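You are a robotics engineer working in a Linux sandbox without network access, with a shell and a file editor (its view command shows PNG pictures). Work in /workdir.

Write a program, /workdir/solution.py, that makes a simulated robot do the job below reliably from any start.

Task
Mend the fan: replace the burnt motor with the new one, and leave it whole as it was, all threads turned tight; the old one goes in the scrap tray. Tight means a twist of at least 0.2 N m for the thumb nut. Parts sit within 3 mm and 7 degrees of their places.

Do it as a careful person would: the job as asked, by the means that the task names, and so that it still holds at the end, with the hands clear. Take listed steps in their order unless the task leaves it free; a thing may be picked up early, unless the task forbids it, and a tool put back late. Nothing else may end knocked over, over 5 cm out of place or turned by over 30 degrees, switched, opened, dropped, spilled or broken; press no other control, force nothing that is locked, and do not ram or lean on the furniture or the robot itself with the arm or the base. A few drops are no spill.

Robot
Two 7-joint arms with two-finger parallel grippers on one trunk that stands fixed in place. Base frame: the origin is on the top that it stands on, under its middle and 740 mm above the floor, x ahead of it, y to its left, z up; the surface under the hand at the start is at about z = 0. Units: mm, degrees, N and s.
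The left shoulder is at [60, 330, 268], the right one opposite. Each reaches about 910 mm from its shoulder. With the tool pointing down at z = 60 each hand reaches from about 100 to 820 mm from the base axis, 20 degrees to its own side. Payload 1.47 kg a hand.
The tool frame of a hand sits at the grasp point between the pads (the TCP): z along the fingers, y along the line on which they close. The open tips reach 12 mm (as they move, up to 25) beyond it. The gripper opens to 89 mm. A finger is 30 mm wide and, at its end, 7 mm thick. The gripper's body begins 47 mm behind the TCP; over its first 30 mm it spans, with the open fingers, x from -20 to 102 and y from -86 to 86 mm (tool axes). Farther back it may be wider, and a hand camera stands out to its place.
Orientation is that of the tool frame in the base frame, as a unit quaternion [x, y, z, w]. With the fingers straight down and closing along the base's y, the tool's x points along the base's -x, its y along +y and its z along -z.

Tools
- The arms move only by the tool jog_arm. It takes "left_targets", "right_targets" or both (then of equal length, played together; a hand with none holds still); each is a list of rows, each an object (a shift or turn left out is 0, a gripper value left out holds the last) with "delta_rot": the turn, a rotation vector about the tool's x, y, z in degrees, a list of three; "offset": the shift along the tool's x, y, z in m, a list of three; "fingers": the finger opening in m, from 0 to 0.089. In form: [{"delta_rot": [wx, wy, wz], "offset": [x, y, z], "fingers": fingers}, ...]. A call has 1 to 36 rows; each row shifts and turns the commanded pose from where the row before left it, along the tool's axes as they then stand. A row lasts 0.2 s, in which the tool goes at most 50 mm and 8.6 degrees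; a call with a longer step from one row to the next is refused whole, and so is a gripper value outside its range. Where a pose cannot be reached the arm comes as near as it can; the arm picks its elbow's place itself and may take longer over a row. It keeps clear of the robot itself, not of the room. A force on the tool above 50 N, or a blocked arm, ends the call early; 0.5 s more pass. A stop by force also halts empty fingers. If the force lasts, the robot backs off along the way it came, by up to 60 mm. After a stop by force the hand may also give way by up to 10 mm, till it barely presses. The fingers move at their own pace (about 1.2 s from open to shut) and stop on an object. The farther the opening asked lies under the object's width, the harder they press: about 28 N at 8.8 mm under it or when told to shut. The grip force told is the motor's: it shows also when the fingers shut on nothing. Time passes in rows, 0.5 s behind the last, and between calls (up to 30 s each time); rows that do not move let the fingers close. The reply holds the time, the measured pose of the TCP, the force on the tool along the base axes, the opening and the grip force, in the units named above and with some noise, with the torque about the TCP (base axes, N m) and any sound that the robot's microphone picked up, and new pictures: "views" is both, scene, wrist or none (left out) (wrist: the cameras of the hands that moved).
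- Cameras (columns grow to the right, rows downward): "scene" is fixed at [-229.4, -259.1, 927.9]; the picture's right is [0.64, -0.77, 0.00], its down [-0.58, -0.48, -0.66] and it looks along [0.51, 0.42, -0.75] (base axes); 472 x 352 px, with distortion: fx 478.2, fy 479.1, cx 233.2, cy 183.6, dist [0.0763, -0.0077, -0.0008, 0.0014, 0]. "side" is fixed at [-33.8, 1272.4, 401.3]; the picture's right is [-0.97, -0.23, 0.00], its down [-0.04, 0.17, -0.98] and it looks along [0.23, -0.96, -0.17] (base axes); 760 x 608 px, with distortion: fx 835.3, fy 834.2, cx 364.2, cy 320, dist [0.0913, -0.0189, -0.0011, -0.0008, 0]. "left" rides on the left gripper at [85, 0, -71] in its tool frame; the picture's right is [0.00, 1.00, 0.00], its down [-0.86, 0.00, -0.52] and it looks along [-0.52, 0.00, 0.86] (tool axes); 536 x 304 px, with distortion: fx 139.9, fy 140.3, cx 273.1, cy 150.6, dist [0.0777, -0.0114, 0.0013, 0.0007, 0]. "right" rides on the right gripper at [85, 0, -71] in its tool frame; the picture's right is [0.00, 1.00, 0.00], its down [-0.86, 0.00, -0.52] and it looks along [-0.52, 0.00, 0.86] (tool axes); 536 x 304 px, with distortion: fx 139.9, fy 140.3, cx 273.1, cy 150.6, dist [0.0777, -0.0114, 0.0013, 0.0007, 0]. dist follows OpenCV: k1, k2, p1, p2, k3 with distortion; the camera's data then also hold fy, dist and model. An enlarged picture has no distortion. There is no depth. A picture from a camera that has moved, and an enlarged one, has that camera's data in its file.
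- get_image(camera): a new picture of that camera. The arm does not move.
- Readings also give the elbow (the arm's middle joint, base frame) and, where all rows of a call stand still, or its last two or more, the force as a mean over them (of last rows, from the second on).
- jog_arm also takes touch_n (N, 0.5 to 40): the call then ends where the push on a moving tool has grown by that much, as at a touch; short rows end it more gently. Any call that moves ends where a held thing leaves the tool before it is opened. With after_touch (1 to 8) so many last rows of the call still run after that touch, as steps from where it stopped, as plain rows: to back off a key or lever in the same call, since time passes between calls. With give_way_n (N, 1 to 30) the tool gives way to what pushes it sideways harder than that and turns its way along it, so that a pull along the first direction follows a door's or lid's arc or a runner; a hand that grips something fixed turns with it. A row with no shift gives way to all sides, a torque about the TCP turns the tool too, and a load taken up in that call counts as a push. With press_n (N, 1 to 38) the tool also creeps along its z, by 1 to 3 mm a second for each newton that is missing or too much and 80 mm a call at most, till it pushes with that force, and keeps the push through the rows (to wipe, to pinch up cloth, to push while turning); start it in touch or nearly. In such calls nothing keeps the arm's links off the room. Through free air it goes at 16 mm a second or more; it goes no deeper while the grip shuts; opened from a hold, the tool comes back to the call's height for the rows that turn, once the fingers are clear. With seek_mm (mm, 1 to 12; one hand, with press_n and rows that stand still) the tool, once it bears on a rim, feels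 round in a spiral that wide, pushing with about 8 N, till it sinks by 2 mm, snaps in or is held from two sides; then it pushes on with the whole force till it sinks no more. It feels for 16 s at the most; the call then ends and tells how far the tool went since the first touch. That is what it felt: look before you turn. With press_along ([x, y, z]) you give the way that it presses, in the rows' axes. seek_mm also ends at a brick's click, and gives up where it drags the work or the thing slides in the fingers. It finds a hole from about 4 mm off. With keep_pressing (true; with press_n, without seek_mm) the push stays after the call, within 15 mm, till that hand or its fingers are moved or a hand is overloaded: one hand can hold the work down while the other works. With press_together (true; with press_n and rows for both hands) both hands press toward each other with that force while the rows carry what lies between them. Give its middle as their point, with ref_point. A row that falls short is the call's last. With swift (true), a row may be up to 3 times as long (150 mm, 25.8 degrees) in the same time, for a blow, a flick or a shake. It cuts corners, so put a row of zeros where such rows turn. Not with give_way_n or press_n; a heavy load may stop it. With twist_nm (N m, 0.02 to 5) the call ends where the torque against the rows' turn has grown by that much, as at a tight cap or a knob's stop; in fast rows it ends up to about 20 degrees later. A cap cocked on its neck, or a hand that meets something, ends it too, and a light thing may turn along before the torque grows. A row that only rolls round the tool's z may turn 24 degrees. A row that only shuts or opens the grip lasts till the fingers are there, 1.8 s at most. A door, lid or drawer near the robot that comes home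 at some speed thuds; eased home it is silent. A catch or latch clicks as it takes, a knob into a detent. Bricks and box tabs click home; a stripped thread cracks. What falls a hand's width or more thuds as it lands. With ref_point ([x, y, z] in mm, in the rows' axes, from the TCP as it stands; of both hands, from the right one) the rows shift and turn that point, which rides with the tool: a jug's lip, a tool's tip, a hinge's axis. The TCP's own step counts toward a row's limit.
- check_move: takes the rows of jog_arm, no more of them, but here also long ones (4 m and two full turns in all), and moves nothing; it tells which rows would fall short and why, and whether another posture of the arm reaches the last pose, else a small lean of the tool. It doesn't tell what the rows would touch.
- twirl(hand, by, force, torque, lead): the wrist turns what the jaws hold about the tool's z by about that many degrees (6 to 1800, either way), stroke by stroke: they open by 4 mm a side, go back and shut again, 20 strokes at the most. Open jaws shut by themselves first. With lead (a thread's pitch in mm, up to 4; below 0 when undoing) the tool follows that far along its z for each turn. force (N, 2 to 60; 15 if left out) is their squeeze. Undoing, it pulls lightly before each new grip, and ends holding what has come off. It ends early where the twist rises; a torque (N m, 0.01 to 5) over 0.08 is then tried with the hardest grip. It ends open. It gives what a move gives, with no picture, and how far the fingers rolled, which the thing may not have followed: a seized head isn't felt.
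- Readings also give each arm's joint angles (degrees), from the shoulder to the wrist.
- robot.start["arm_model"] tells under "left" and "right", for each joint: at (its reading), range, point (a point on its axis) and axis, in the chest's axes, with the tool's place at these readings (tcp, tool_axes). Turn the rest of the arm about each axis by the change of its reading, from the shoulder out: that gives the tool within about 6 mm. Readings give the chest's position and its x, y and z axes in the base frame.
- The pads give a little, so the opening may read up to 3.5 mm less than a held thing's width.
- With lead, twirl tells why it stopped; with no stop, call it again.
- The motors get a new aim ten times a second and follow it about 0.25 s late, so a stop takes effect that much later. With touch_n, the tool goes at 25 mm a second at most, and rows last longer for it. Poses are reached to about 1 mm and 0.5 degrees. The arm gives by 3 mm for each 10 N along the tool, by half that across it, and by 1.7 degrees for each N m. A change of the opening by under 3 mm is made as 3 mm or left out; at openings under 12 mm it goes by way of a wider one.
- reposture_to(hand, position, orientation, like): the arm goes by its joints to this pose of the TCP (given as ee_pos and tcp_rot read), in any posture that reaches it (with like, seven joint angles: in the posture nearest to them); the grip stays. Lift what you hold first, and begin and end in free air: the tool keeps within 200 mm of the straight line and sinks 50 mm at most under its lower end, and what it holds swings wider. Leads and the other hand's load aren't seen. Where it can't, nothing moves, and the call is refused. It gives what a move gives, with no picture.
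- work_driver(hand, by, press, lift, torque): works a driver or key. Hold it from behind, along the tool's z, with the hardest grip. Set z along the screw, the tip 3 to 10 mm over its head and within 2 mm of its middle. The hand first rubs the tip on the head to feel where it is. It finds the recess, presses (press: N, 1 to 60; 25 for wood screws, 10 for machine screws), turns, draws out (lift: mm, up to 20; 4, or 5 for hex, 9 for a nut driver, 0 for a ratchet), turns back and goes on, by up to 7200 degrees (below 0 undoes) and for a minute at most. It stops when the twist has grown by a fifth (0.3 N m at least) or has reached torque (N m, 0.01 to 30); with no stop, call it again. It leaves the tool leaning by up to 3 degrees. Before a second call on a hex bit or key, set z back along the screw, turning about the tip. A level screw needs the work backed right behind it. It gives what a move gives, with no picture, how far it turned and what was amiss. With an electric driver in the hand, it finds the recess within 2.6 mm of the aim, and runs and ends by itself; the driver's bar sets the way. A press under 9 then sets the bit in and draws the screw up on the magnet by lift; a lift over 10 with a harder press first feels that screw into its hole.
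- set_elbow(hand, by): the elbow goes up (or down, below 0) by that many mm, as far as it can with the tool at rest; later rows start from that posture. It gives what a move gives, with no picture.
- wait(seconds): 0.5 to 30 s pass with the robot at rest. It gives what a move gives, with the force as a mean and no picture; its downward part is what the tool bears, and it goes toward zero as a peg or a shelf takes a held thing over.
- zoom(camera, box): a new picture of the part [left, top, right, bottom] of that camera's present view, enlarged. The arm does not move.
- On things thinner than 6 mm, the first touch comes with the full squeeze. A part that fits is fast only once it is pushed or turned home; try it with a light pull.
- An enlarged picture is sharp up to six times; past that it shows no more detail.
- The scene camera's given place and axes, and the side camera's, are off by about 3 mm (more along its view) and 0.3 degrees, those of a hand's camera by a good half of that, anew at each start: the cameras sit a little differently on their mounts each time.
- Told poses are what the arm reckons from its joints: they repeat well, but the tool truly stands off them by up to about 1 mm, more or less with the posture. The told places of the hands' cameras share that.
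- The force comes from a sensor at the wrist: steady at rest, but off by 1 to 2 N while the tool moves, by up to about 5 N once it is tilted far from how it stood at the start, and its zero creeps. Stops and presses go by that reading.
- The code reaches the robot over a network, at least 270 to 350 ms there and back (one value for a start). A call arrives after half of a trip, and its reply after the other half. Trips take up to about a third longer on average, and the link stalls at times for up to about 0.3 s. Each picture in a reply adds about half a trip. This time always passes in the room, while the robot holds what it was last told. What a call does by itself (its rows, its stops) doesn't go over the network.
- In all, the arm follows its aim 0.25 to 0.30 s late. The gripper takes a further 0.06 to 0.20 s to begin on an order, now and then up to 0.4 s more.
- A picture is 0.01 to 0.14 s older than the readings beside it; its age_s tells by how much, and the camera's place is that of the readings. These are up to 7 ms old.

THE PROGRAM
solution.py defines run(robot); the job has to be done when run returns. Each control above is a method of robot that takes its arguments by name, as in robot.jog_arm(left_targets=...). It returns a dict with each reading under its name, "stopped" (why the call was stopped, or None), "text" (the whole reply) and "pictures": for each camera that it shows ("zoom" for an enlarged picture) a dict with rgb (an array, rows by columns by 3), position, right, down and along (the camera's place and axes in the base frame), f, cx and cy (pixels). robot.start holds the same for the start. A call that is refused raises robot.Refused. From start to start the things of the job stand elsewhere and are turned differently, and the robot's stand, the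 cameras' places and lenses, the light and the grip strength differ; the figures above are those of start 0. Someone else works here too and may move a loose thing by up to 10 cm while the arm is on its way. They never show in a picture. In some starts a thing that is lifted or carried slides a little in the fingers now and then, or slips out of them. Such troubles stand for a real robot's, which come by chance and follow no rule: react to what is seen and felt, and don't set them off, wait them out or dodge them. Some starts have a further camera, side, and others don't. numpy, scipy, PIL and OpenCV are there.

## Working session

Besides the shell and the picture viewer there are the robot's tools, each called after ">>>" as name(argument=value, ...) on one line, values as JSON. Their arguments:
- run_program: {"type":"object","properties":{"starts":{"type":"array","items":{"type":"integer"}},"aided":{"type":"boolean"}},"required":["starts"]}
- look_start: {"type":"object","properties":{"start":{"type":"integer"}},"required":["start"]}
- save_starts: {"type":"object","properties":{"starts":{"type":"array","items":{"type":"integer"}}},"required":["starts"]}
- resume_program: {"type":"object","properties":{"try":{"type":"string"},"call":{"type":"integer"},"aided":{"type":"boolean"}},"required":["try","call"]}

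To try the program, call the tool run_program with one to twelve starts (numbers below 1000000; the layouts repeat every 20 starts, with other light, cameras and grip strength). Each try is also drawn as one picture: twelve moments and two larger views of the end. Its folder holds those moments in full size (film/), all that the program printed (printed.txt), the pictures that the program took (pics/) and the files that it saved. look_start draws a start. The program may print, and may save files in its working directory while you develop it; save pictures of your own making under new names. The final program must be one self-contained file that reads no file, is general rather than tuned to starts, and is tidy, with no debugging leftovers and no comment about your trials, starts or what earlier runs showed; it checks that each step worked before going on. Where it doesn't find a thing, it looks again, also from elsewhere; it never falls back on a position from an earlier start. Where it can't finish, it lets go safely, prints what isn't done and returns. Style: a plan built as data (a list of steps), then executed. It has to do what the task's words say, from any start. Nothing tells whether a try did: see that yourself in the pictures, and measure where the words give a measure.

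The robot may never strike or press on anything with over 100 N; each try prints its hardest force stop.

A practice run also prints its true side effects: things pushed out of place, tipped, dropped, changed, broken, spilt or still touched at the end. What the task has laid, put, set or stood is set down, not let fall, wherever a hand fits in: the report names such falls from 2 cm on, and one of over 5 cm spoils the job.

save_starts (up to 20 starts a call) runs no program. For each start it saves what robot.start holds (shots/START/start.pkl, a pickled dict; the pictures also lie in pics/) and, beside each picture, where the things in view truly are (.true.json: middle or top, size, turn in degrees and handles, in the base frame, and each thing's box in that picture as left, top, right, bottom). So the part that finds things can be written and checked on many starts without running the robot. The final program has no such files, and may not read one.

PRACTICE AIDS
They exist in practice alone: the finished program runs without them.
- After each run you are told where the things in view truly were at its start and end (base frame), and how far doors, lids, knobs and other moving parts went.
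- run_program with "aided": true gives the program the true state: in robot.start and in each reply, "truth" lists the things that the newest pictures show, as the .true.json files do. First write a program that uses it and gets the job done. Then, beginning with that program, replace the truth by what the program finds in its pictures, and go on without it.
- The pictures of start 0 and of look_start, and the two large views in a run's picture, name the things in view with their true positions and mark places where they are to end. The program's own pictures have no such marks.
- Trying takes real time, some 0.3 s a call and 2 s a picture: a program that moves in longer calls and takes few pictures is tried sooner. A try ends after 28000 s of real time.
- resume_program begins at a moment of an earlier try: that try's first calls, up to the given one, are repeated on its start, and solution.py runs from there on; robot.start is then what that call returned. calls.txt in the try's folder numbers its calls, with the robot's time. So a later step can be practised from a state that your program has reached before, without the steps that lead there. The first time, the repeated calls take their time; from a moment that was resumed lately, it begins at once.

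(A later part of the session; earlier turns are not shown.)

```bash
cd /workdir && cat src/e_room.py; sed -n 1,330p src/f_job.py
```

```text
# ------------------------------------------------------------------------------------ planning

HOVER = 205     # the TCP's height at which a hand and its load pass over the fan
HIGH = 380      # and over the leaflet
DETOUR = 25     # the cost of having to put a part down and take it again
first = itemgetter(0)

# Ways for shut fingers to bear on the frame's plate from the side, below the guard: the place (x, y) on the
# plate, the hand's swing away from straight out, and its tilt.
HOLDS = [(42, 68, -15, 55), (42, 72, -30, 63), (42, 66, 15, 55), (36, 68, 0, -38), (40, 73, 15, -38)]


def above(pose):
    return pose.at_height(max(HOVER, pose.t[2]))


def drawn(tool, distance):
    """A tool pose drawn back upwards, as straight up as the gap between the fingers leads."""
    closing = tool.R[:, 1]
    return tool.shifted(distance * unit([0, 0, 1] - closing[2] * closing))


class Room:
    """What stands round the arms, and the choice of postures and ways that keep clear of it."""

    def __init__(self, arms, things):
        self.arms, self.things = arms, things
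        self.low, self.high = np.array([-600.0, -500, 0]), np.array([630.0, 500, 2000])     # no wall within these
        self.failures = []          # (arm, tool pose) that have not worked in the present step

    def other(self, arm):
        return self.arms[arm is self.arms[0]]

    def note(self, thing, pose):
        """Keep a thing's pose; the parts in the fan go with its frame."""
        thing.pose = pose
        for part in self.things.values():
            if part.place == "fan" and self.things["frame"].pose:
                part.pose = self.seat(part)

    def seat(self, part):
        return self.things["frame"].pose * part.seat

    def bodies(self, *but):
        return [(thing.shape, thing.pose) for thing in self.things.values()
                if thing.pose and thing.place not in ("hand", "lost") and thing not in but]

    def station(self, arm):
        """The joints and the pose in which an arm waits while the other one works."""
        return arm.station or self.rest_station(arm)

    def rest_station(self, arm):
        """Out of the other arm's way: as far aside as the wall allows, with the shoulder's bulge to the rear."""
        end = self.high[1] if arm.outward > 0 else -self.low[1]
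        aside = np.degrees(np.arcsin(np.clip((end - abs(arm.shoulder[1]) - 150) / 470, 0, 0.6)))
        joints = np.array([100, 0, -100 - aside, 90, 0, 90, 50])
        return joints, arm.tool_poses(joints[None])[0]

    def obstacles(self, arm, *but):
        hand = self.station(self.other(arm))[1]
        return self.bodies(*but) + [(MAST, Pose()), (COLUMNS, Pose()), (gripper(0), hand), (WRIST, hand)]

    def elbow_room(self, arm, joints, beside):
        """How many mm each posture has to spare towards the walls, the table, the mast, the leaflet,
        the arm's own shoulder and the other arm, whose joints are beside."""
        balls, radii, hand, leaflet = arm.skeleton(joints), arm.RADII, arm.HAND, self.things["leaflet"].pose
        walls = np.minimum(balls - self.low, self.high - balls) - radii[:, None]
        room = np.minimum(MAST.distance(balls) - radii, walls[..., 2])
        if leaflet:
            room = np.minimum(room, LEAFLET.distance(leaflet.inverse(balls)) - radii)
        own = (np.linalg.norm(balls[:, :, None] - balls[:, None, :4], axis=3).min(2) - radii - radii[0])[:, hand]
        apart = np.linalg.norm(balls[:, :, None] - self.other(arm).skeleton(beside[None])[0], axis=3)
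        apart = (apart - radii - radii[:, None])[:, ~np.outer(hand, hand)]
        return np.hstack([walls[..., :2].min(2) - 10, room[:, ~hand] - 10, own, apart - 22]).min(1)

    def strain(self, arm, joints):
        """How awkward each posture is; infinite where it must not be taken."""
        slack = np.minimum(joints - arm.limits[:, 0], arm.limits[:, 1] - joints)
        slack = np.column_stack([slack, joints[:, 3] - 35, joints[:, 5] - 8])
        spare = self.elbow_room(arm, joints, self.station(self.other(arm))[0])
        cost = 5 * (ramp(-slack, -25, -5) ** 2).sum(1) + 4 * ramp(-spare, -40, 0) ** 2 + (joints[:, 2] / 50) ** 2
        return np.where((slack.min(1) < 5) | (spare < 0), np.inf, cost)

    def postures(self, arm, poses):
        """Postures for the last of some poses that a hand passes through, and the strain of that way."""
        joints = arm.postures(poses[0])
        costs = np.zeros(len(joints))
        for pose in poses if len(joints) else ():
            joints, reached = arm.solve(joints, pose)
            costs = np.where(reached, costs + 2 * self.strain(arm, joints) / len(poses), np.inf)
        return joints, costs

    def cost(self, arm, poses, opening, but=None):
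        """How ill it suits an arm to work at the first of these poses, coming by way of the others."""
        cost = sum(20.0 for failed, pose in self.failures if failed is arm
                   and np.linalg.norm(pose.t - poses[0].t) + np.linalg.norm(pose.turn_to(poses[0])) < 15)
        obstacles = self.obstacles(arm, but)
        for pose in poses:
            hand = [(gripper(round(opening)), pose), (WRIST, pose)]
            gaps = np.array([gap(hand, [obstacle]) for obstacle in obstacles])
            if gaps.min() < (1.5 if pose.t[2] < poses[0].t[2] + 30 else 6):
                return np.inf
            cost += 16 * ((1 - gaps / 25) ** 2).sum() / max(len(poses), 2)
        return cost + self.postures(arm, poses)[1].min(initial=np.inf)

    def way(self, part, place, grip):
        """The poses that a hand takes with a part at some place; the last is the one above, where it arrives."""
        tool = grip.tool(place)
        rolls = (part.sweep, -part.sweep) if part.sweep and np.linalg.norm(place.t - self.seat(part).t) < 1 else ()
        return [tool, *(tool * upright(yaw=roll) for roll in rolls),
                *(drawn(tool, distance) for distance in (20, 45) if grip.makeshift), above(drawn(tool, 45))]

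    def best_place(self, part, places, arm, grip):
        """The (cost, place) at which an arm best holds a part; the places come in order of liking."""
        best = (np.inf, None)
        for rank, place in enumerate(places):
            if rank / 20 + 4 < best[0]:
                cost = rank / 20 + self.cost(arm, self.way(part, place, grip), grip.opening, part)
                best = min(best, (cost + np.linalg.norm(place.t - arm.shoulder) / 300, place), key=first)
        return best

    def best_grip(self, part, onward=(), arms=None):
        """The (cost, arm, grip) with which a part is best taken and brought to one of the onward places."""
        options = [(DETOUR * grip.makeshift + grip.short / 2 + part.rests(grip)[0].lean / 3
                    + (180 - grip.tool(part.pose).lean) / 5 + bool(arm.station), arm, grip)
                   for grip in part.grips() for arm in arms or self.arms]
        best = (np.inf, None, None)
        for cost, arm, grip in sorted(options, key=first):
            if cost + 1 < best[0]:
                cost += self.best_place(part, [part.pose], arm, grip)[0]
                if cost < best[0] and onward and not grip.makeshift:
                    cost += min(DETOUR, self.best_place(part, onward, arm, grip)[0])
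                best = min(best, (cost, arm, grip), key=first)
        return best

    def best_hold(self, part):
        """The arm that best holds the frame's plate down while the other pulls a part, and the poses
        of its way there in the frame's axes."""
        frame, holds = self.things["frame"], []
        for (x, y, swing, tilt), mirror, side in product(HOLDS, (-1, 1), range(0, 360, 90)):
            out = upright(yaw=mirror * swing)([0, 1, 0])
            tool = hand_down([mirror * x, y, 6], mirror * swing - 90 * np.sign(tilt), tilt)
            tool = tool * Pose([15 * np.sign(tilt), 0, -24])
            way = [upright(yaw=side) * tool.shifted(out * far).raised(up) for far, up in ((0, 0), (42, 36), (48, 170))]
            poses = [frame.pose * pose for pose in way]
            if poses[-1].t[0] > frame.pose.t[0] - 100:      # not from between the fan and the trunk
                holds += [(self.cost(arm, poses, 0, frame) + max(0, y - 68), arm, way) for arm in self.arms]
        best = (np.inf,)
        for cost, arm, way in sorted(holds, key=first):
            if cost + 3 < best[0]:
                joints, costs = self.postures(arm, [frame.pose * pose for pose in way + way[:1]])
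                station, arm.station = arm.station, (joints[costs.argmin()], frame.pose * way[0])
                cost += self.best_grip(part, arms=[self.other(arm)])[0]
                arm.station, best = station, min(best, (cost, arm, way), key=first)
        if best[0] == np.inf:
            raise Trouble("no hand can hold the fan down")
        return best[1:]

    # Travel

    def is_clear(self, arm, start, end):
        """Whether the arm can go evenly by its joints from one posture to another."""
        joints = np.linspace(start, end, int(np.abs((end - start) / [4, 4, 4, 4, 8, 8, 12]).max()) + 3)
        other = self.other(arm)
        poses, spare = arm.tool_poses(joints), self.elbow_room(arm, joints, other.joints)
        heights, leans = np.array([(pose.t[2], pose.lean) for pose in poses]).T
        if (spare.min() < min(0, spare[0], spare[-1]) - 3 or heights.min() < min(heights[[0, -1]]) - 40
                or arm.load and leans.min() < min(135, *leans[[0, -1]] - 10)):
            return False
        obstacles = self.bodies() + [(MAST, Pose()), (COLUMNS, Pose())] + other.bodies(other.pose)
        least = min(gap(arm.bodies(pose), obstacles, 20) for pose in (poses[0], poses[-1])) - 3
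        return all(gap(arm.bodies(pose), obstacles) > least for pose in poses)

    def routes(self, arm, end):
        """Clear chains of postures from the present one to end: direct, lifted, or by some detour."""
        start = arm.joints
        ends = np.array([start, end])
        low = arm.tool_poses(ends)
        high = [pose.at_height(max(pose.t[2], HIGH)) for pose in low]
        up, down = (arm.solve(joints[None], pose)[0][0] for joints, pose in zip(ends, high))
        halfway = []
        for (a, b), joints in ((low, ends.mean(0)[None]), (high, (up + down)[None] / 2)):
            halfway.append(arm.solve(joints, Pose((a.t + b.t) / 2, arm.tool_poses(joints)[0].R))[0][0])
        detours = np.random.default_rng(0).normal(size=(200, 7)) * [40, 25, 20, 20, 25, 10, 0]
        detours = (up + down) / 2 + detours * np.linspace(0.3, 1.5, 200)[:, None]
        up, down = [up] * self.is_clear(arm, start, up), [down] * self.is_clear(arm, down, end)
        for vias in ([], halfway[:1], up, down, up + down, *(up + [via] + down for via in (halfway[1], *detours))):
            stops = [start, *vias, end]
            legs = list(zip(stops, stops[1:]))
            if (all((arm.limits[:, 0] + 5 < via).all() and (via < arm.limits[:, 1] - 5).all() for via in vias)
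                    and all(self.is_clear(arm, a, b) for a, b in sorted(legs, key=lambda leg: -np.ptp(leg, 0).max()))):
                yield np.vstack([np.linspace(a, b, int(np.abs(b - a)[:6].max() / 75) + 2)[1:] for a, b in legs])

    def take_posture(self, arm, end, pose):
        """Bring an arm into a posture with this tool pose, and tell whether there was a way."""
        for attempt in range(4):
            steps = next(islice(self.routes(arm, end), attempt * attempt, None), None)
            if steps is None:
                break
            steps = steps[np.r_[np.abs(np.diff(steps, axis=0)).max(1) > 2, True]]
            with suppress(Refused):
                for goal, joints in zip(arm.tool_poses(steps)[:-1] + [pose], steps):
                    arm.swing(goal, joints)
                return True
        return False

    def go(self, arm, *poses):
        """Bring a hand through free air to the last of these poses, in a posture that suits them all."""
        joints, costs = self.postures(arm, poses)
        costs = costs + np.abs(joints - arm.joints)[:, :6].sum(1) / 200
        choices = np.argsort(costs)[:min(4, np.isfinite(costs).sum())]
        if not any(self.take_posture(arm, joints[choice], poses[-1]) for choice in choices):
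            raise Trouble(f"the {arm.side} arm has no clear way")

    def travel(self, arm, *poses):
        """The same, after putting the other arm out of the way."""
        self.rest(self.other(arm))
        self.go(arm, *poses)

    def rest(self, arm):
        if not arm.station:
            if not self.take_posture(arm, *self.rest_station(arm)):
                raise Trouble(f"the {arm.side} arm has no clear way to its rest")
            arm.station = arm.joints, arm.pose


# ------------------------------------------------------------------------------------- finding

TABLE = (-100, -800), (700, 900)
# Where the left hand's camera overlooks the table, as (x, y, z, yaw); the right one's places lie opposite.
LOOKOUTS = [(425, 370, HIGH, 10), (420, 200, HIGH, 0), (300, 400, 300, 30), (400, 60, 320, 90), (330, 250, 300, 150)]


class Finder:
    """Finds things with the hand cameras and notes their poses in the room."""

    def __init__(self, room):
        self.room, self.frame, self.leaflet = room, room.things["frame"], room.things["leaflet"]
        self.chart = None           # of the whole table, from the last survey

    def covers(self, arm, *but):
        """The bodies that may hide something from a hand's camera."""
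        return self.room.bodies(self.leaflet, *but) + arm.bodies(arm.pose)[2:]

    def confirm(self, arm, thing, guess, play=8.0):
        """Look closely at where a thing is thought to stand, and note its pose if it is there."""
        shape = thing.shape
        view = arm.look(guess(shape.points), margin=play + 6)
        turn = min(np.degrees(play / shape.radius), 12) * (shape.period > 1)
        pose, score = fit([view], shape, guess, [play, play, 0, 0, 0, turn], self.covers(arm, thing))
        if score < 0.45 or (thing.place != "tray" and not arm.load and likeness(view, shape, pose) < 0.1):
            return False
        self.room.note(thing, pose)
        return True

    def candidates(self, chart, thing):
        """The poses in which a chart may show a thing standing on the mat."""
        for score, guess in chart.search(thing.shape):
            taken = any(np.linalg.norm(pose.t - guess.t) < 0.4 * shape.radius + 5 and pose.t[2] < 3
                        for shape, pose in self.room.bodies(thing))
            if score > 0.1 and not taken:
                before = thing.pose.yaw if thing.pose else guess.yaw
                yield upright(*guess.t, before + wrap(guess.yaw - before, thing.shape.period))

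    def search(self, arms, chart, thing):
        """Try the likeliest places for a thing on a chart, with the nearest camera first."""
        for guess in self.candidates(chart, thing):
            if thing is self.leaflet:
                self.room.note(thing, guess)
                return True
            if any(self.confirm(arm, thing, guess, 12)
                   for arm in sorted(arms, key=lambda arm: np.linalg.norm(arm.pose.t - guess.t))):
                return True
        return False

    def overviews(self):
        """Charts of the whole table, seen from more and more places."""
        arms, views = [arm for arm in self.room.arms if not arm.way_back], []
        for rank, (x, y, z, yaw) in enumerate(LOOKOUTS):
            for arm in arms:
                lookout = hand_down([x, arm.outward * y, z if self.leaflet.pose else HIGH], arm.outward * yaw)
                with suppress(Trouble):
                    (self.room.travel if rank else self.room.go)(arm, lookout)
                if rank or arm is arms[-1]:
                    views += [each.look() for each in ([arm] if rank else arms)]
                    self.note_walls(Chart(views, *TABLE, 3))
                    self.chart = Chart(views[:], np.maximum(TABLE[0], self.room.low[:2]), self.room.high[:2], 3)
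                    yield self.chart

    def survey(self, missing):
        """Look over the table till these things are found."""
        for chart in self.overviews():
            missing = [thing for thing in missing if not self.search(self.room.arms, chart, thing)]
            if not missing:
                return
        raise Trouble(f"the {missing[0].name} is not to be found")

    def note_walls(self, chart):
        """There is no wall above the mat, as far as it reaches in one piece from before the robot."""
        _, patches = cv2.connectedComponents(cv2.morphologyEx(np.uint8(chart.layer("mat", 0) > 0.8), cv2.MORPH_OPEN,
                                                              np.ones((5, 5))))
        mat = (patches > 0) & np.isin(patches, patches[np.linalg.norm(chart.grid, axis=2) < 400])
        xs, ys = chart.grid[mat.sum(1) > 30, 0, 0], chart.grid[0, mat.sum(0) > 30, 1]
        if len(xs) and len(ys):
            self.room.low[1] = min(self.room.low[1], ys.min())
            self.room.high = np.maximum(self.room.high, [xs.max(), ys.max(), 0])

    def check(self, arm, thing):
        """Look at a thing once more.  If it is not where it was, ask for a new start."""
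        before = thing.pose
        if self.confirm(arm, thing, before):
            return
        near = before.t[:2] - 170, before.t[:2] + 170
        if thing.handlings:
            thing.place = "lost"
        elif not self.search([arm], Chart([arm.look(before(thing.shape.points), margin=120)], *near, 2), thing):
            arm.move(above(arm.aim))
            self.survey([thing])
        raise Moved(f"the {thing.name} is not where it was")

    def watch(self, arm):
        """Check on those things on the table in whose place a camera now shows bare mat."""
        views = [each.look() for each in self.room.arms]
        for thing in self.room.things.values():
            if thing.place == "table" and thing is not self.leaflet:
                body = thing.pose(np.vstack([points for name, points in thing.shape.colours.items() if name != "mat"]))
                if max(view.sample(view.colour("mat"), view.project(body)[None]).mean() for view in views) > 0.8:
                    self.check(arm, thing)

    def bare_places(self, arm, rest):
        """Poses in which an arm's load would rest free on the mat, the handiest first."""
        chart, points = self.chart, rest(arm.load.shape.points[::3])
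        bare = np.uint8(chart.layer("mat", 0) > 0.5)
        for body, pose in self.room.bodies():
            cells = (pose(body.points)[:, :2] - chart.low) / chart.cell
            cv2.fillConvexPoly(bare, cv2.convexHull(np.int32(cells[:, ::-1]).copy()), 0)
        free = distance_transform_edt(bare) * chart.cell
        spots = chart.grid[::7, ::7][free[::7, ::7] > (45 if rest.lean < 1 else 80)]
        reach = np.linalg.norm(spots - arm.shoulder[:2], axis=1)
        awkward = np.abs(reach - np.clip(reach, 290, 520)) + 2 * np.maximum(0, 150 - spots[:, 0])
        spots = spots[np.argsort(np.linalg.norm(spots - self.frame.pose.t[:2], axis=1) + 3 * awkward)]
        places = (upright(*spot, 0, yaw) for spot in spots for yaw in range(0, 360, 45))
        return list(islice((place * rest for place in places if chart.lookup(free, place(points)).min() > 33), 400))

    def check_grip(self, arm):
        """See whether the load has slid in the fingers, and if so, how it lies now."""
        part, held = arm.load, arm.pose * arm.grip.pose
        if part.soft:
            return
        views = [arm.look(held(part.shape.points), margin=8)]
        twist = 2 * (part.shape.period > 1)
        _, snug_score = fit(views, part.shape, held, [1, 0.7, 1, 0.5, 1, twist], axes=arm.pose.R)
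        slid, slid_score = fit(views, part.shape, held, [6, 0.7, 8, 0.5, 12, twist], axes=arm.pose.R)
        change = np.linalg.norm(slid(part.shape.points) - held(part.shape.points), axis=1).mean()
        if max(snug_score, slid_score) < 0.4:
            arm.grip.makeshift = True
        elif slid_score > snug_score + 0.05 and change > 2:
            arm.grip.pose = arm.pose.inverse * slid

    def sits(self, arm, part):
        """Whether the camera shows a part in its place in the fan."""
        self.check(arm, self.frame)
        seat, covers = self.room.seat(part), self.covers(arm, part)
        views = [arm.look(seat(part.shape.points), margin=10)]
        twist = 3 * (part.shape.period > 1)
        _, seated = fit(views, part.shape, seat, [1, 1, 0.5, 0.5, 0.5, twist], covers)
        _, astray = fit(views, part.shape, seat.raised(5), [3, 3, 7, 6, 6, 2 * twist], covers)
        return seated > max(0.55, astray - 0.12)

    # Parts that have fallen

    def viewpoints(self, point):
        """The arm that best looks at a point, and two poses for it that show the point from different sides."""
        covers, choices = self.room.bodies(self.leaflet) + [(MAST, Pose()), (COLUMNS, Pose())], []
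        near = point + circle(8, 8, count=6)
        for arm in self.room.arms:
            poses = [hand_down([*point[:2], HOVER], yaw) * Pose([x, y, 0]) for yaw in range(0, 360, 30)
                     for x, y in ((0, 0), (70, 0), (20, -110), (20, 110))]
            eyes = np.array([(pose * arm.lens_tool.inverse)(arm.lens.eye) for pose in poses])
            hidden = [np.any([body.hides(at.inverse(near), at.inverse(eye)) for body, at in covers], 0) for eye in eyes]
            costs = (np.array([self.room.cost(arm, [pose], arm.opening) for pose in poses]) + 20 * np.mean(hidden, 1)
                     + np.linalg.norm(eyes - point, axis=1) / 25 + 2 * bool(arm.station) + 10 * bool(arm.load))
            pairs = costs + costs[:, None] + np.maximum(0, 160 - np.linalg.norm(eyes - eyes[:, None], axis=2)) / 4
            choices.append((pairs.min(), arm, [poses[k] for k in np.unravel_index(pairs.argmin(), pairs.shape)]))
        cost, arm, poses = min(choices, key=first)
        return arm, sorted(poses, key=lambda pose: np.linalg.norm(arm.pose.turn_to(pose))) if cost < np.inf else []

    def look_round(self, point, margin):
        arm, poses = self.viewpoints(point)
        views = []
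        for pose in poses:
            self.room.travel(arm, pose)
            views.append(arm.look(point + [[0, 0, -20], [0, 0, 20]], margin))
        return views

    def leads(self, part):
        """Poses near which a lost part may lie: first round where it was last, then on the whole table."""
        last = part.pose
        middle = last(part.shape.middle)
        near = Chart(self.look_round(middle * [1, 1, 0], 170), middle[:2] - 200, middle[:2] + 200, 2)
        for chart in chain([near] * bool(near.views), self.overviews()):
            if part.tumbles:
                known = self.room.bodies(self.leaflet) + [(MAST, Pose()), (COLUMNS, Pose())]
                points = (point for score, point in chart.patches(part.tumbles) if score > 0.1
                          and min(body.distance(pose.inverse(point)) for body, pose in known) > 3)
                yield from (Pose(point - part.shape.middle) for point in islice(points, 2))
            else:
                yield from islice(self.candidates(chart, part), 1)
                yield from [self.landing(part, last.at_height(0))] * (chart is near)

    def landing(self, part, pose):
        """The lowest pose at which a part has room among the known things, from about this one upwards."""
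        pose = pose.raised(max(-part.shape.lowest(pose), -12))
        bodies = self.room.bodies(self.leaflet)
        while gap([(part.shape, pose)], bodies, 1) < 0.01:
            pose = pose.raised(1.5)
        return pose

    def guesses(self, part, lead):
        """The ways in which a part may lie near a lead, and the play to allow each."""
        middle, seat = lead(part.shape.middle), self.room.seat(part)
        twist = 12 * (part.shape.period > 1)
        if np.linalg.norm((middle - seat.t)[:2]) < 40:
            for yaw, lift in product(range(0, part.shape.period, 24), (0, 6)):
                yield seat.raised(lift) * upright(yaw=wrap(yaw, part.shape.period)), [3, 3, 3, 4, 4, twist]
        if part.tumbles:
            for lean in (0, 180, 90, 47, 22, 135, 160):
                for heading in range(0, 360, 20 if lean % 180 else 360):
                    pose = leaning(middle, heading, lean) * Pose(-part.shape.middle)
                    yield self.landing(part, pose), [9, 9, 1.5, 9, 9, 0]
        else:
            for change in np.random.default_rng(0).normal(size=(300, 6)) * np.linspace(0, 1, 300)[:, None] ** 0.5:
                pose = moved(lead, change * [35, 35, 0, 25, 25, 40], middle)
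                yield self.landing(part, pose.at_height(0)), [12, 12, 8, 12, 12, twist]

    def examine(self, part, lead):
        """Look closely at a lead, and if the part is there, note how it lies."""
        shape, covers = part.shape, self.room.bodies(self.leaflet)
        views = self.look_round(lead(shape.middle), 1.5 * shape.size + 15)
        best = (0.0, None)
        for guess, play in self.guesses(part, lead) if views else ():
            pose, score = fit(views, shape, guess, play, covers)
            best = max(best, ((agreement(views, shape, pose, covers) - 0.58).sum(), pose), key=first)
            if score > 0.82 and not part.tumbles:
                break
        if best[1]:
            self.note_fallen(part, best[1])
        return bool(best[1])

    def note_fallen(self, part, pose):
        shape, off = part.shape, self.room.seat(part).inverse * pose
        if shape.period == 1:
            pose = leaning(pose.t, pose.heading, pose.lean)
        if (np.linalg.norm(off.t[:2]) < 3 and off.t[2] < (THREAD + 3 if part.sweep else 2) and off.lean < 7
                and abs(wrap(off.yaw, shape.period)) < 6):
            part.place = "fan"
        elif pose.lean < 8 and pose.t[2] < 2.5:
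            part.place, pose = "table", upright(*pose.t[:2], 0, pose.yaw)
        else:
            part.place = "astray"
        self.room.note(part, pose)

    def hunt(self, part):
        """Find a part that has fallen or been moved, however it lies."""
        if not any(self.examine(part, lead) for lead in self.leads(part)):
            raise Trouble(f"the {part.name} is not to be found")


# ------------------------------------------------------------------------------------- threads

class Strokes:
    """A hand that stands round a thumb nut and turns it by strokes; sense is 1 to do it up, -1 to undo it."""

    def __init__(self, arm, nut, sense):
        self.arm, self.nut, self.sense = arm, nut, sense
        self.middle, self.idle_twist = arm.aim, arm.twist

    @property
    def rolled(self):
        return self.sense * self.middle.turn_to(self.arm.aim)[2]

    def open_at(self, rolled):
        self.arm.set_fingers(self.arm.grip.opening)
        self.arm.move(self.arm.aim * upright(yaw=self.sense * (rolled - self.rolled)), turn=22)

    def regrip(self):
        self.open_at(-self.nut.sweep)
        self.idle_twist = self.arm.twist
        self.arm.set_fingers(0)
        if not self.arm.holds:
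            self.nut.place = "lost"
            raise Trouble(f"the fingers missed the {self.nut.name}")

    def turn(self, angle, pace, twist=None):
        """Turn the nut by that angle at the most, at pace degrees a row; tells whether the twist was felt."""
        if not self.arm.holds or self.rolled > self.nut.sweep - 2:
            self.regrip()
        before = self.rolled
        angle = min(angle, self.nut.sweep - before)
        felt = self.arm.move(self.arm.aim * upright(yaw=self.sense * angle), turn=pace, twist=twist)
        self.nut.turns += self.sense * (self.rolled - before) / 360
        return felt

    def undo(self):
        """Turn the nut till it is past the end of its thread.  It is eased wherever it turns hard."""
        hard = True
        for _ in range(4 * THREAD + 10):
            if self.nut.turns < -0.3:
                return self.open_at(0)
            if hard:
                self.regrip()
                self.turn(40, 2)
                self.regrip()
            hard = self.turn(180, 8, twist=0.15)
        raise Trouble(f"the {self.nut.name} will not turn")

    def run_down(self):
        """Turn the nut till it bears, and tell whether that is at the far end of its thread."""
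        while not self.turn(180, 8 if self.nut.turns < THREAD - 1 else 4, twist=0.1):
            if self.nut.turns > THREAD + 2:
                self.nut.turns = THREAD
                return False
        return self.nut.turns > THREAD - 1

    def tighten(self):
        """Turn on in small steps till the fingers have slid round on the nut or the twist is twice
        what counts as tight.  It must have been well over that."""
        most = 0.0
        for steps in (18, 11):
            self.regrip()
            for _ in range(steps):
                if most < 2 * TIGHT:
                    self.turn(4, 2.1)
                    most = max(most, self.arm.twist - self.idle_twist)
        self.nut.turns = THREAD
        self.arm.set_fingers(self.arm.grip.opening)
        if most < 1.2 * TIGHT:
            raise Trouble(f"the {self.nut.name} does not get tight")


# ----------------------------------------------------------------------------------------- job

class Job:
    """The steps of the plan.  Each goes on from the state it finds, so it can be begun again."""

    def __init__(self, robot):
        link = Link(robot)
        self.arms = [Arm(link, side) for side in ("left", "right")]
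        self.things = list_things()
        self.frame = self.things["frame"]
        self.room = Room(self.arms, self.things)
        self.finder = Finder(self.room)
        self.working = None         # the arm that is at work, and the tool pose it is making for
```

```bash
cd /workdir && sed -n 330,760p src/f_job.py
```

```text
    @property
    def carrier(self):
        return next((arm for arm in self.arms if arm.load), None)

    # Getting to know the table and the fan

    def survey(self, *things):
        for arm in self.arms:
            arm.move(arm.aim.at_height(max(HIGH, arm.aim.t[2])))
        self.finder.survey(things)

    def calibrate(self, frame):
        """Learn how each camera sits on its hand, by looking at the fan from two sides."""
        for arm in self.arms:
            poses = [hand_down(frame.pose([0, 0, HOVER + 25]), yaw) for yaw in range(0, 360, 15)]
            costs = np.array([self.room.cost(arm, [pose], arm.opening) for pose in poses])
            best = np.argmin(costs + np.roll(costs, -12))
            views = []
            for pose in (poses[best], poses[(best + 12) % 24]):
                self.room.travel(arm, pose)
                self.finder.check(arm, frame)
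                views.append(arm.look(frame.pose(FRAME.points), margin=8))
            arm.mount, pose = calibrate(views, FRAME, frame.pose)
            self.room.note(frame, pose)

    def look_into_fan(self):
        """A close view of the fan from above, and the arm that took it."""
        options = [(self.room.cost(arm, [pose], arm.opening) + 3 * bool(arm.station), arm, pose) for arm in self.arms
                   for pose in (hand_down(self.frame.pose([0, 0, HOVER]), yaw) for yaw in range(0, 360, 30))]
        _, arm, pose = min(options, key=first)
        self.working = arm, pose
        self.room.travel(arm, pose)
        self.finder.check(arm, self.frame)
        return [arm.look(self.frame.pose(circle(70, 55)), margin=8)], arm

    def note_yaw(self, part):
        """See how a part is turned in the fan."""
        views, arm = self.look_into_fan()
        covers = self.finder.covers(arm, part)
        fits = [fit(views, part.shape, part.pose * upright(yaw=yaw), [1, 1, 0, 0, 0, 8], covers)
                for yaw in range(0, part.shape.period, 12)]
        pose, score = max(fits, key=itemgetter(1))
        if score < 0.4:
            raise Trouble(f"the {part.name} is not seen in the fan")
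        part.seat = upright(*part.seat.t, pose.yaw - self.frame.pose.yaw)
        self.room.note(self.frame, self.frame.pose)

    def note_layout(self, *parts):
        """The frame looks the same from its four sides; the parts in it tell which is which."""
        views, _ = self.look_into_fan()
        scores = {}
        for turn in range(0, 360, 90):
            bodies = [(part.shape, self.frame.pose * upright(yaw=turn) * part.seat) for part in parts]
            scores[turn] = np.mean([fit(views, *body, [1, 1, 0, 0, 0, 1], [b for b in bodies if b is not body])[1]
                                    for body in bodies])
        turn = max(scores, key=scores.get)
        if scores[turn] < 0.5:
            raise Trouble("the parts in the fan are not seen")
        for name in ("wheel", "guard"):
            self.things[name].seat = upright(yaw=-turn) * self.things[name].seat
        self.room.note(self.frame, self.frame.pose * upright(yaw=turn))

    # Taking hold and letting go

    def reach(self, part, places=(), arms=None):
        """Bring an open hand round a part, in a grip that also suits the places it will go to."""
        _, arm, grip = self.room.best_grip(part, places, arms)
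        if arm is None:
            part.place = "fan" if part.place == "fan" else "lost"
            raise Trouble(f"no hand can get at the {part.name}")
        self.working, arm.grip = (arm, grip.tool(part.pose)), grip
        if grip.makeshift and part.place == "table":
            looker, poses = self.finder.viewpoints(part.pose(part.shape.middle))
            for pose in poses[:1]:
                self.room.travel(looker, pose)
                self.finder.check(looker, part)
        self.room.travel(arm, *self.room.way(part, part.pose, grip))
        arm.set_fingers(grip.opening)
        if not arm.can_move(grip.tool(part.pose)):
            raise Trouble(f"the {arm.side} hand cannot go down to the {part.name}")
        if part.place == "fan":
            self.finder.check(arm, self.frame)
        elif not grip.makeshift:
            self.finder.check(arm, part)
            arm.settle(grip.tool(part.pose).at_height(125))
            self.finder.check(arm, part)
        tool = grip.tool(part.pose)
        arm.settle(drawn(tool, 45 if grip.makeshift else min(part.shape.high[2] + 10, 75)))
        if arm.move(tool, step=4, touch=6):
            if arm.pose.t[2] > tool.t[2] + 2.5:
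                part.place = "lost"
                raise Trouble(f"the fingers met something on their way to the {part.name}")
            tool = tool.at_height(arm.pose.t[2] + 1)
        arm.settle(tool)
        return arm

    def grasp(self, arm, part):
        held = arm.grip.pose
        arm.grip.pose = held.shifted((arm.pose.inverse(part.pose.t) - held.t) * [1, 0, 1])
        arm.set_fingers(0)
        arm.load, part.place = (part, "hand") if arm.holds else (None, "lost")
        if not arm.load:
            raise Trouble(f"the fingers missed the {part.name}")

    def release(self, arm, place):
        part, arm.load = arm.load, None
        part.place = place
        self.room.note(part, arm.pose * arm.grip.pose)
        arm.set_fingers(arm.grip.opening)

    def rise(self, arm):
        """Go up to the height of travel; as long as the hand is among things, stop at any touch."""
        if arm.pose.t[2] < HOVER - 3:
            if arm.move(drawn(arm.aim, np.clip(140 - arm.pose.t[2], 12, 45)), step=4, touch=12):
                raise Trouble(f"the {arm.side} hand is caught")
            arm.move(above(arm.aim), step=20)

    def pick_up(self, part, places=()):
        arm = self.reach(part, places)
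        self.grasp(arm, part)
        self.rise(arm)

    def carry(self, places):
        """Bring the load above the best of these places."""
        arm = self.carrier
        _, place = self.room.best_place(arm.load, places, arm, arm.grip)
        if place is None:
            raise Trouble(f"the {arm.load.name} cannot be brought to its place")
        self.working = arm, arm.grip.tool(place)
        self.room.travel(arm, *self.room.way(arm.load, place, arm.grip))
        return arm, place

    def lower(self, arm, place, where):
        """Set the load down from above place, by touch."""
        part = arm.load
        if not arm.grip.makeshift:
            self.finder.check_grip(arm)
        tool = arm.grip.tool(place)
        if not arm.can_move(tool):
            raise Trouble(f"the {arm.side} hand cannot go down there")
        arm.move(tool.raised(45), step=25)
        touched = arm.move(tool.raised(12), step=5, touch=4) or arm.move(tool.raised(-8), step=1.5, touch=2.5)
        if not touched or arm.pose.t[2] > tool.t[2] + (25 if arm.grip.makeshift else 11):
            raise Trouble(f"the {part.name} did not come to stand")
        self.release(arm, "lost" if arm.grip.makeshift else where)
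        part.pose = place
        self.rise(arm)
        if part.place == where:
            self.finder.check(arm, part)

    def park(self, part):
        """Put the part that is in the hand down on the mat, as near to upright as the grip allows."""
        arm = self.carrier
        choices = (self.finder.bare_places(arm, rest) for rest in part.rests(arm.grip) or [Pose()])
        _, place = self.carry(next((places for places in choices if self.room.best_place(part, places, arm, arm.grip)[1]), []))
        self.finder.watch(arm)
        self.lower(arm, place, "table")

    def recover(self, part):
        """Find a part that is lost, and get one that lies or is held anyhow to stand on the mat."""
        for _ in range(6):
            if part.place == "lost":
                self.finder.hunt(part)
            if part.place == "astray":
                self.pick_up(part)
            if part.place != "hand" or not self.carrier.grip.makeshift:
                return
            self.park(part)
        raise Trouble(f"the {part.name} will not stand")

    def fetch(self, part, places):
        """Get a part into a hand, in a grip that suits one of these places.  Where it stands
        awkwardly for that, it is first put down somewhere else."""
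        for _ in range(3):
            if part.place == "table":
                self.pick_up(part, places)
            arm = self.carrier
            if not arm.grip.makeshift and self.room.best_place(part, places, arm, arm.grip)[1]:
                return
            self.park(part)
            self.recover(part)
        raise Trouble(f"no grip suits the {part.name}")

    def hold_down(self, part):
        """Hold the frame down with one hand, so that the other can pull a part off."""
        arm, way = self.room.best_hold(part)
        self.working = arm, self.frame.pose * way[0]
        self.room.travel(arm, *(self.frame.pose * pose for pose in way))
        arm.set_fingers(0)
        self.finder.check(arm, self.frame)
        tool, *way = (self.frame.pose * pose for pose in way)
        arm.move(way[0], step=25)
        arm.way_back = [tool.raised(10), *way]
        if (arm.move(tool.raised(8), step=5, touch=5) or not arm.move(tool.raised(-5), step=1.5, touch=3)
                or abs(arm.pose.t[2] - tool.t[2]) > 5):
            raise Trouble("the fingers did not come to bear on the frame")
        arm.push(np.array([0, 0, 35.0]))
        arm.station = arm.joints, arm.pose
        return arm

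    def end_hold(self, arm):
        way, arm.way_back = arm.way_back, []
        for pose, step in zip(way, (4, 15, 30)):
            arm.move(pose, step=step)

    # Taking the fan apart

    def pull(self, part, places=()):
        """Draw a part straight up out of the fan."""
        holder = self.hold_down(part) if part.tight else None
        arm = self.reach(part, places, [self.room.other(holder)] if holder else None)
        self.grasp(arm, part)
        if holder:
            arm.move(arm.aim.raised(22), step=1.5)
        elif arm.move(arm.aim.raised(part.lead), step=2.5, touch=9):
            arm.push(np.zeros(3))
            self.release(arm, "fan")
            part.tight = True
            raise Trouble(f"the {part.name} sits tight")
        self.rise(arm)
        if holder:
            self.end_hold(holder)

    def take_off(self, part):
        if part.place == "fan":
            self.pull(part)
        if part.place == "hand":
            self.park(part)
        self.recover(part)

    def lift_off(self, arm, nut):
        """Undo the nut that a hand stands round, and lift it off its stud."""
        Strokes(arm, nut, -1).undo()
        arm.move(arm.aim.raised(THREAD))
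        nut.pose = nut.pose.raised(THREAD)
        self.grasp(arm, nut)
        if arm.move(arm.aim.raised(nut.lead), step=1, touch=4):
            self.release(arm, "fan")
            nut.turns = 1
            raise Trouble(f"the {nut.name} is still on its thread")
        self.rise(arm)

    def unscrew(self, nut):
        if nut.place == "fan":
            self.lift_off(self.reach(nut), nut)
        self.take_off(nut)

    def scrap(self, motor):
        tray = self.things["tray"]
        spots = sorted(product((-22, 0, 22), repeat=2), key=np.linalg.norm)
        places = [upright(x, y, 4, yaw) for x, y in spots for yaw in range(0, 360, 45)]
        places = [tray.pose * place for place in places if gap([(motor.shape, place.raised(10))], [(TRAY, Pose())]) > 8]
        if motor.place == "fan":
            self.pull(motor, places)
        if motor.place != "tray":
            self.fetch(motor, places)
            arm, place = self.carry(places)
            inside = tray.pose.inverse * place
            self.finder.check(arm, tray)
            self.lower(arm, tray.pose * inside, "tray")
        if motor.place != "tray":
            raise Moved(f"the {motor.name} may not lie in the tray")

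    # Building it up again

    def ease_in(self, arm, tool, rest_at):
        """Lower the load till it bears, at most rest_at mm above its seat.  Where it is held up sooner, it is
        first pressed a little and left to slide in, and then moved round.  Tells whether it has got there."""
        idle, heights = arm.force, [np.inf]
        for _ in range(8):
            if not arm.move(arm.aim.at_height(tool.t[2] - 5), step=2, touch=4):
                break
            arm.push(idle + [0, 0, 8], rounds=3)
            heights.append(arm.pose.t[2])
            if heights[-1] < tool.t[2] + rest_at + 2:
                arm.push(idle, rounds=2)
                return True
            if heights[-1] > heights[-2] - 0.5:
                arm.seek()
                if arm.pose.t[2] > heights[-1] - 1:
                    break
            arm.push(idle, rounds=1)
        return False

    def offer(self, part, rest_at=0.0):
        """Bring a part down into the fan till it rests there, rest_at mm above its seat."""
        yaws = part.handlings[0].yaws if part.sweep else [0]
        seats = [self.room.seat(part) * upright(yaw=yaw) for yaw in yaws]
        self.fetch(part, seats)
        arm, seat = self.carry(seats)
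        seat = self.frame.pose.inverse * seat
        for _ in range(2):
            self.finder.check(arm, self.frame)
            self.finder.check_grip(arm)
            tool = arm.grip.tool(self.frame.pose * seat)
            if arm.grip.makeshift:
                raise Slipped(f"the {part.name} lies askew in the fingers")
            if not arm.can_move(tool):
                raise Trouble(f"the {arm.side} hand cannot go down into the fan")
            arm.settle(tool.raised(part.lead + 12))
            if self.ease_in(arm, tool, rest_at):
                return arm, tool
            self.rise(arm)
        raise Trouble(f"the {part.name} does not go into its place")

    def leave(self, arm, part):
        """Draw the open hand back from a part in the fan, and see that it sits there."""
        self.rise(arm)
        if not self.finder.sits(arm, part):
            part.place = "lost"
            raise Trouble(f"the {part.name} is not seen in its place")

    def put_in(self, part):
        if part.place != "fan":
            arm, _ = self.offer(part)
            self.release(arm, "fan")
            self.leave(arm, part)

    def snap_on(self, part):
        if part.place == "fan":
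            arm = self.reach(part)
            self.grasp(arm, part)
        else:
            arm, _ = self.offer(part, rest_at=5.5)
        for force in (12, 24, 34, 42):
            if arm.push(np.array([0, 0, force]), rounds=2, until="heard"):
                break
        arm.push(np.zeros(3))
        if not arm.move(arm.aim.raised(6), step=0.5, touch=3):
            raise Trouble(f"the {part.name} has not caught")
        arm.push(np.zeros(3))
        self.release(arm, "fan")
        self.leave(arm, part)

    def screw_on(self, nut):
        if nut.place == "fan":
            arm = self.reach(nut)
        else:
            nut.turns = 0
            arm, tool = self.offer(nut, rest_at=THREAD)
            self.release(arm, "fan")
            arm.move(arm.aim.at_height(tool.t[2]), step=2)
        strokes = Strokes(arm, nut, 1)
        if not strokes.run_down():
            strokes.open_at(0)
            self.lift_off(arm, nut)
            raise Trouble(f"the {nut.name} has not taken its thread")
        strokes.tighten()
        self.leave(arm, nut)

    def clear_hands(self):
        for arm in self.arms:
            self.room.rest(arm)

    # Going through the plan

    def back_off(self):
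        """Get both hands up into free air."""
        for arm in sorted(self.arms, key=lambda arm: bool(arm.way_back)):
            if arm.way_back:
                self.end_hold(arm)
            elif arm.pose.t[2] < HOVER - 3:
                if not arm.load and arm.read("gripper_force") > 3:
                    arm.set_fingers(min(89, arm.opening + 14))
                self.rise(arm)

    def carry_out(self, step, names):
        """Do one step, beginning it again where it goes wrong."""
        self.room.failures = []
        for tries_left in range(7, -1, -1):
            try:
                self.working = None
                self.back_off()
                for thing in sorted(self.things.values(), key=lambda thing: thing.place != "hand"):
                    self.recover(thing)
                return step(self, *(self.things[name] for name in names))
            except Trouble as trouble:
                if not tries_left:
                    raise
                print(f"Beginning a step again: {trouble}")
                if self.working and not isinstance(trouble, (Moved, Slipped)):
                    self.room.failures.append(self.working)
                    if self.carrier:
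                        self.carrier.grip.makeshift = True

    def give_up(self):
        """Put down what is held and draw back, as far as that can be done."""
        for action in (self.back_off, lambda: self.carrier and self.park(self.carrier.load), self.clear_hands):
            try:
                action()
            except Trouble as trouble:
                print(f"While drawing back: {trouble}")


PLAN = [
    (Job.survey, "leaflet", "tray", "frame", "new motor"),
    (Job.calibrate, "frame"),
    (Job.take_off, "guard"),
    (Job.note_yaw, "wheel"),
    (Job.take_off, "wheel"),
    (Job.note_layout, "burnt motor", "bridge", "first nut", "second nut"),
    (Job.unscrew, "first nut"),
    (Job.unscrew, "second nut"),
    (Job.take_off, "bridge"),
    (Job.take_off, "grommet"),
    (Job.scrap, "burnt motor"),
    (Job.put_in, "new motor"),
    (Job.put_in, "grommet"),
    (Job.put_in, "bridge"),
    (Job.screw_on, "first nut"),
    (Job.screw_on, "second nut"),
    (Job.put_in, "wheel"),
    (Job.snap_on, "guard"),
    (Job.clear_hands,),
]


def run(robot):
    job = Job(robot)
    for done, (step, *names) in enumerate(PLAN):
        try:
            job.carry_out(step, names)
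        except Trouble as trouble:
            print(f"Giving up: {trouble}")
            job.give_up()
            print("Not done:", "; ".join(f"{step.__name__} {', '.join(names)}".replace("_", " ").strip()
                                         for step, *names in PLAN[done:]))
            return
    print("The fan is mended.")
```

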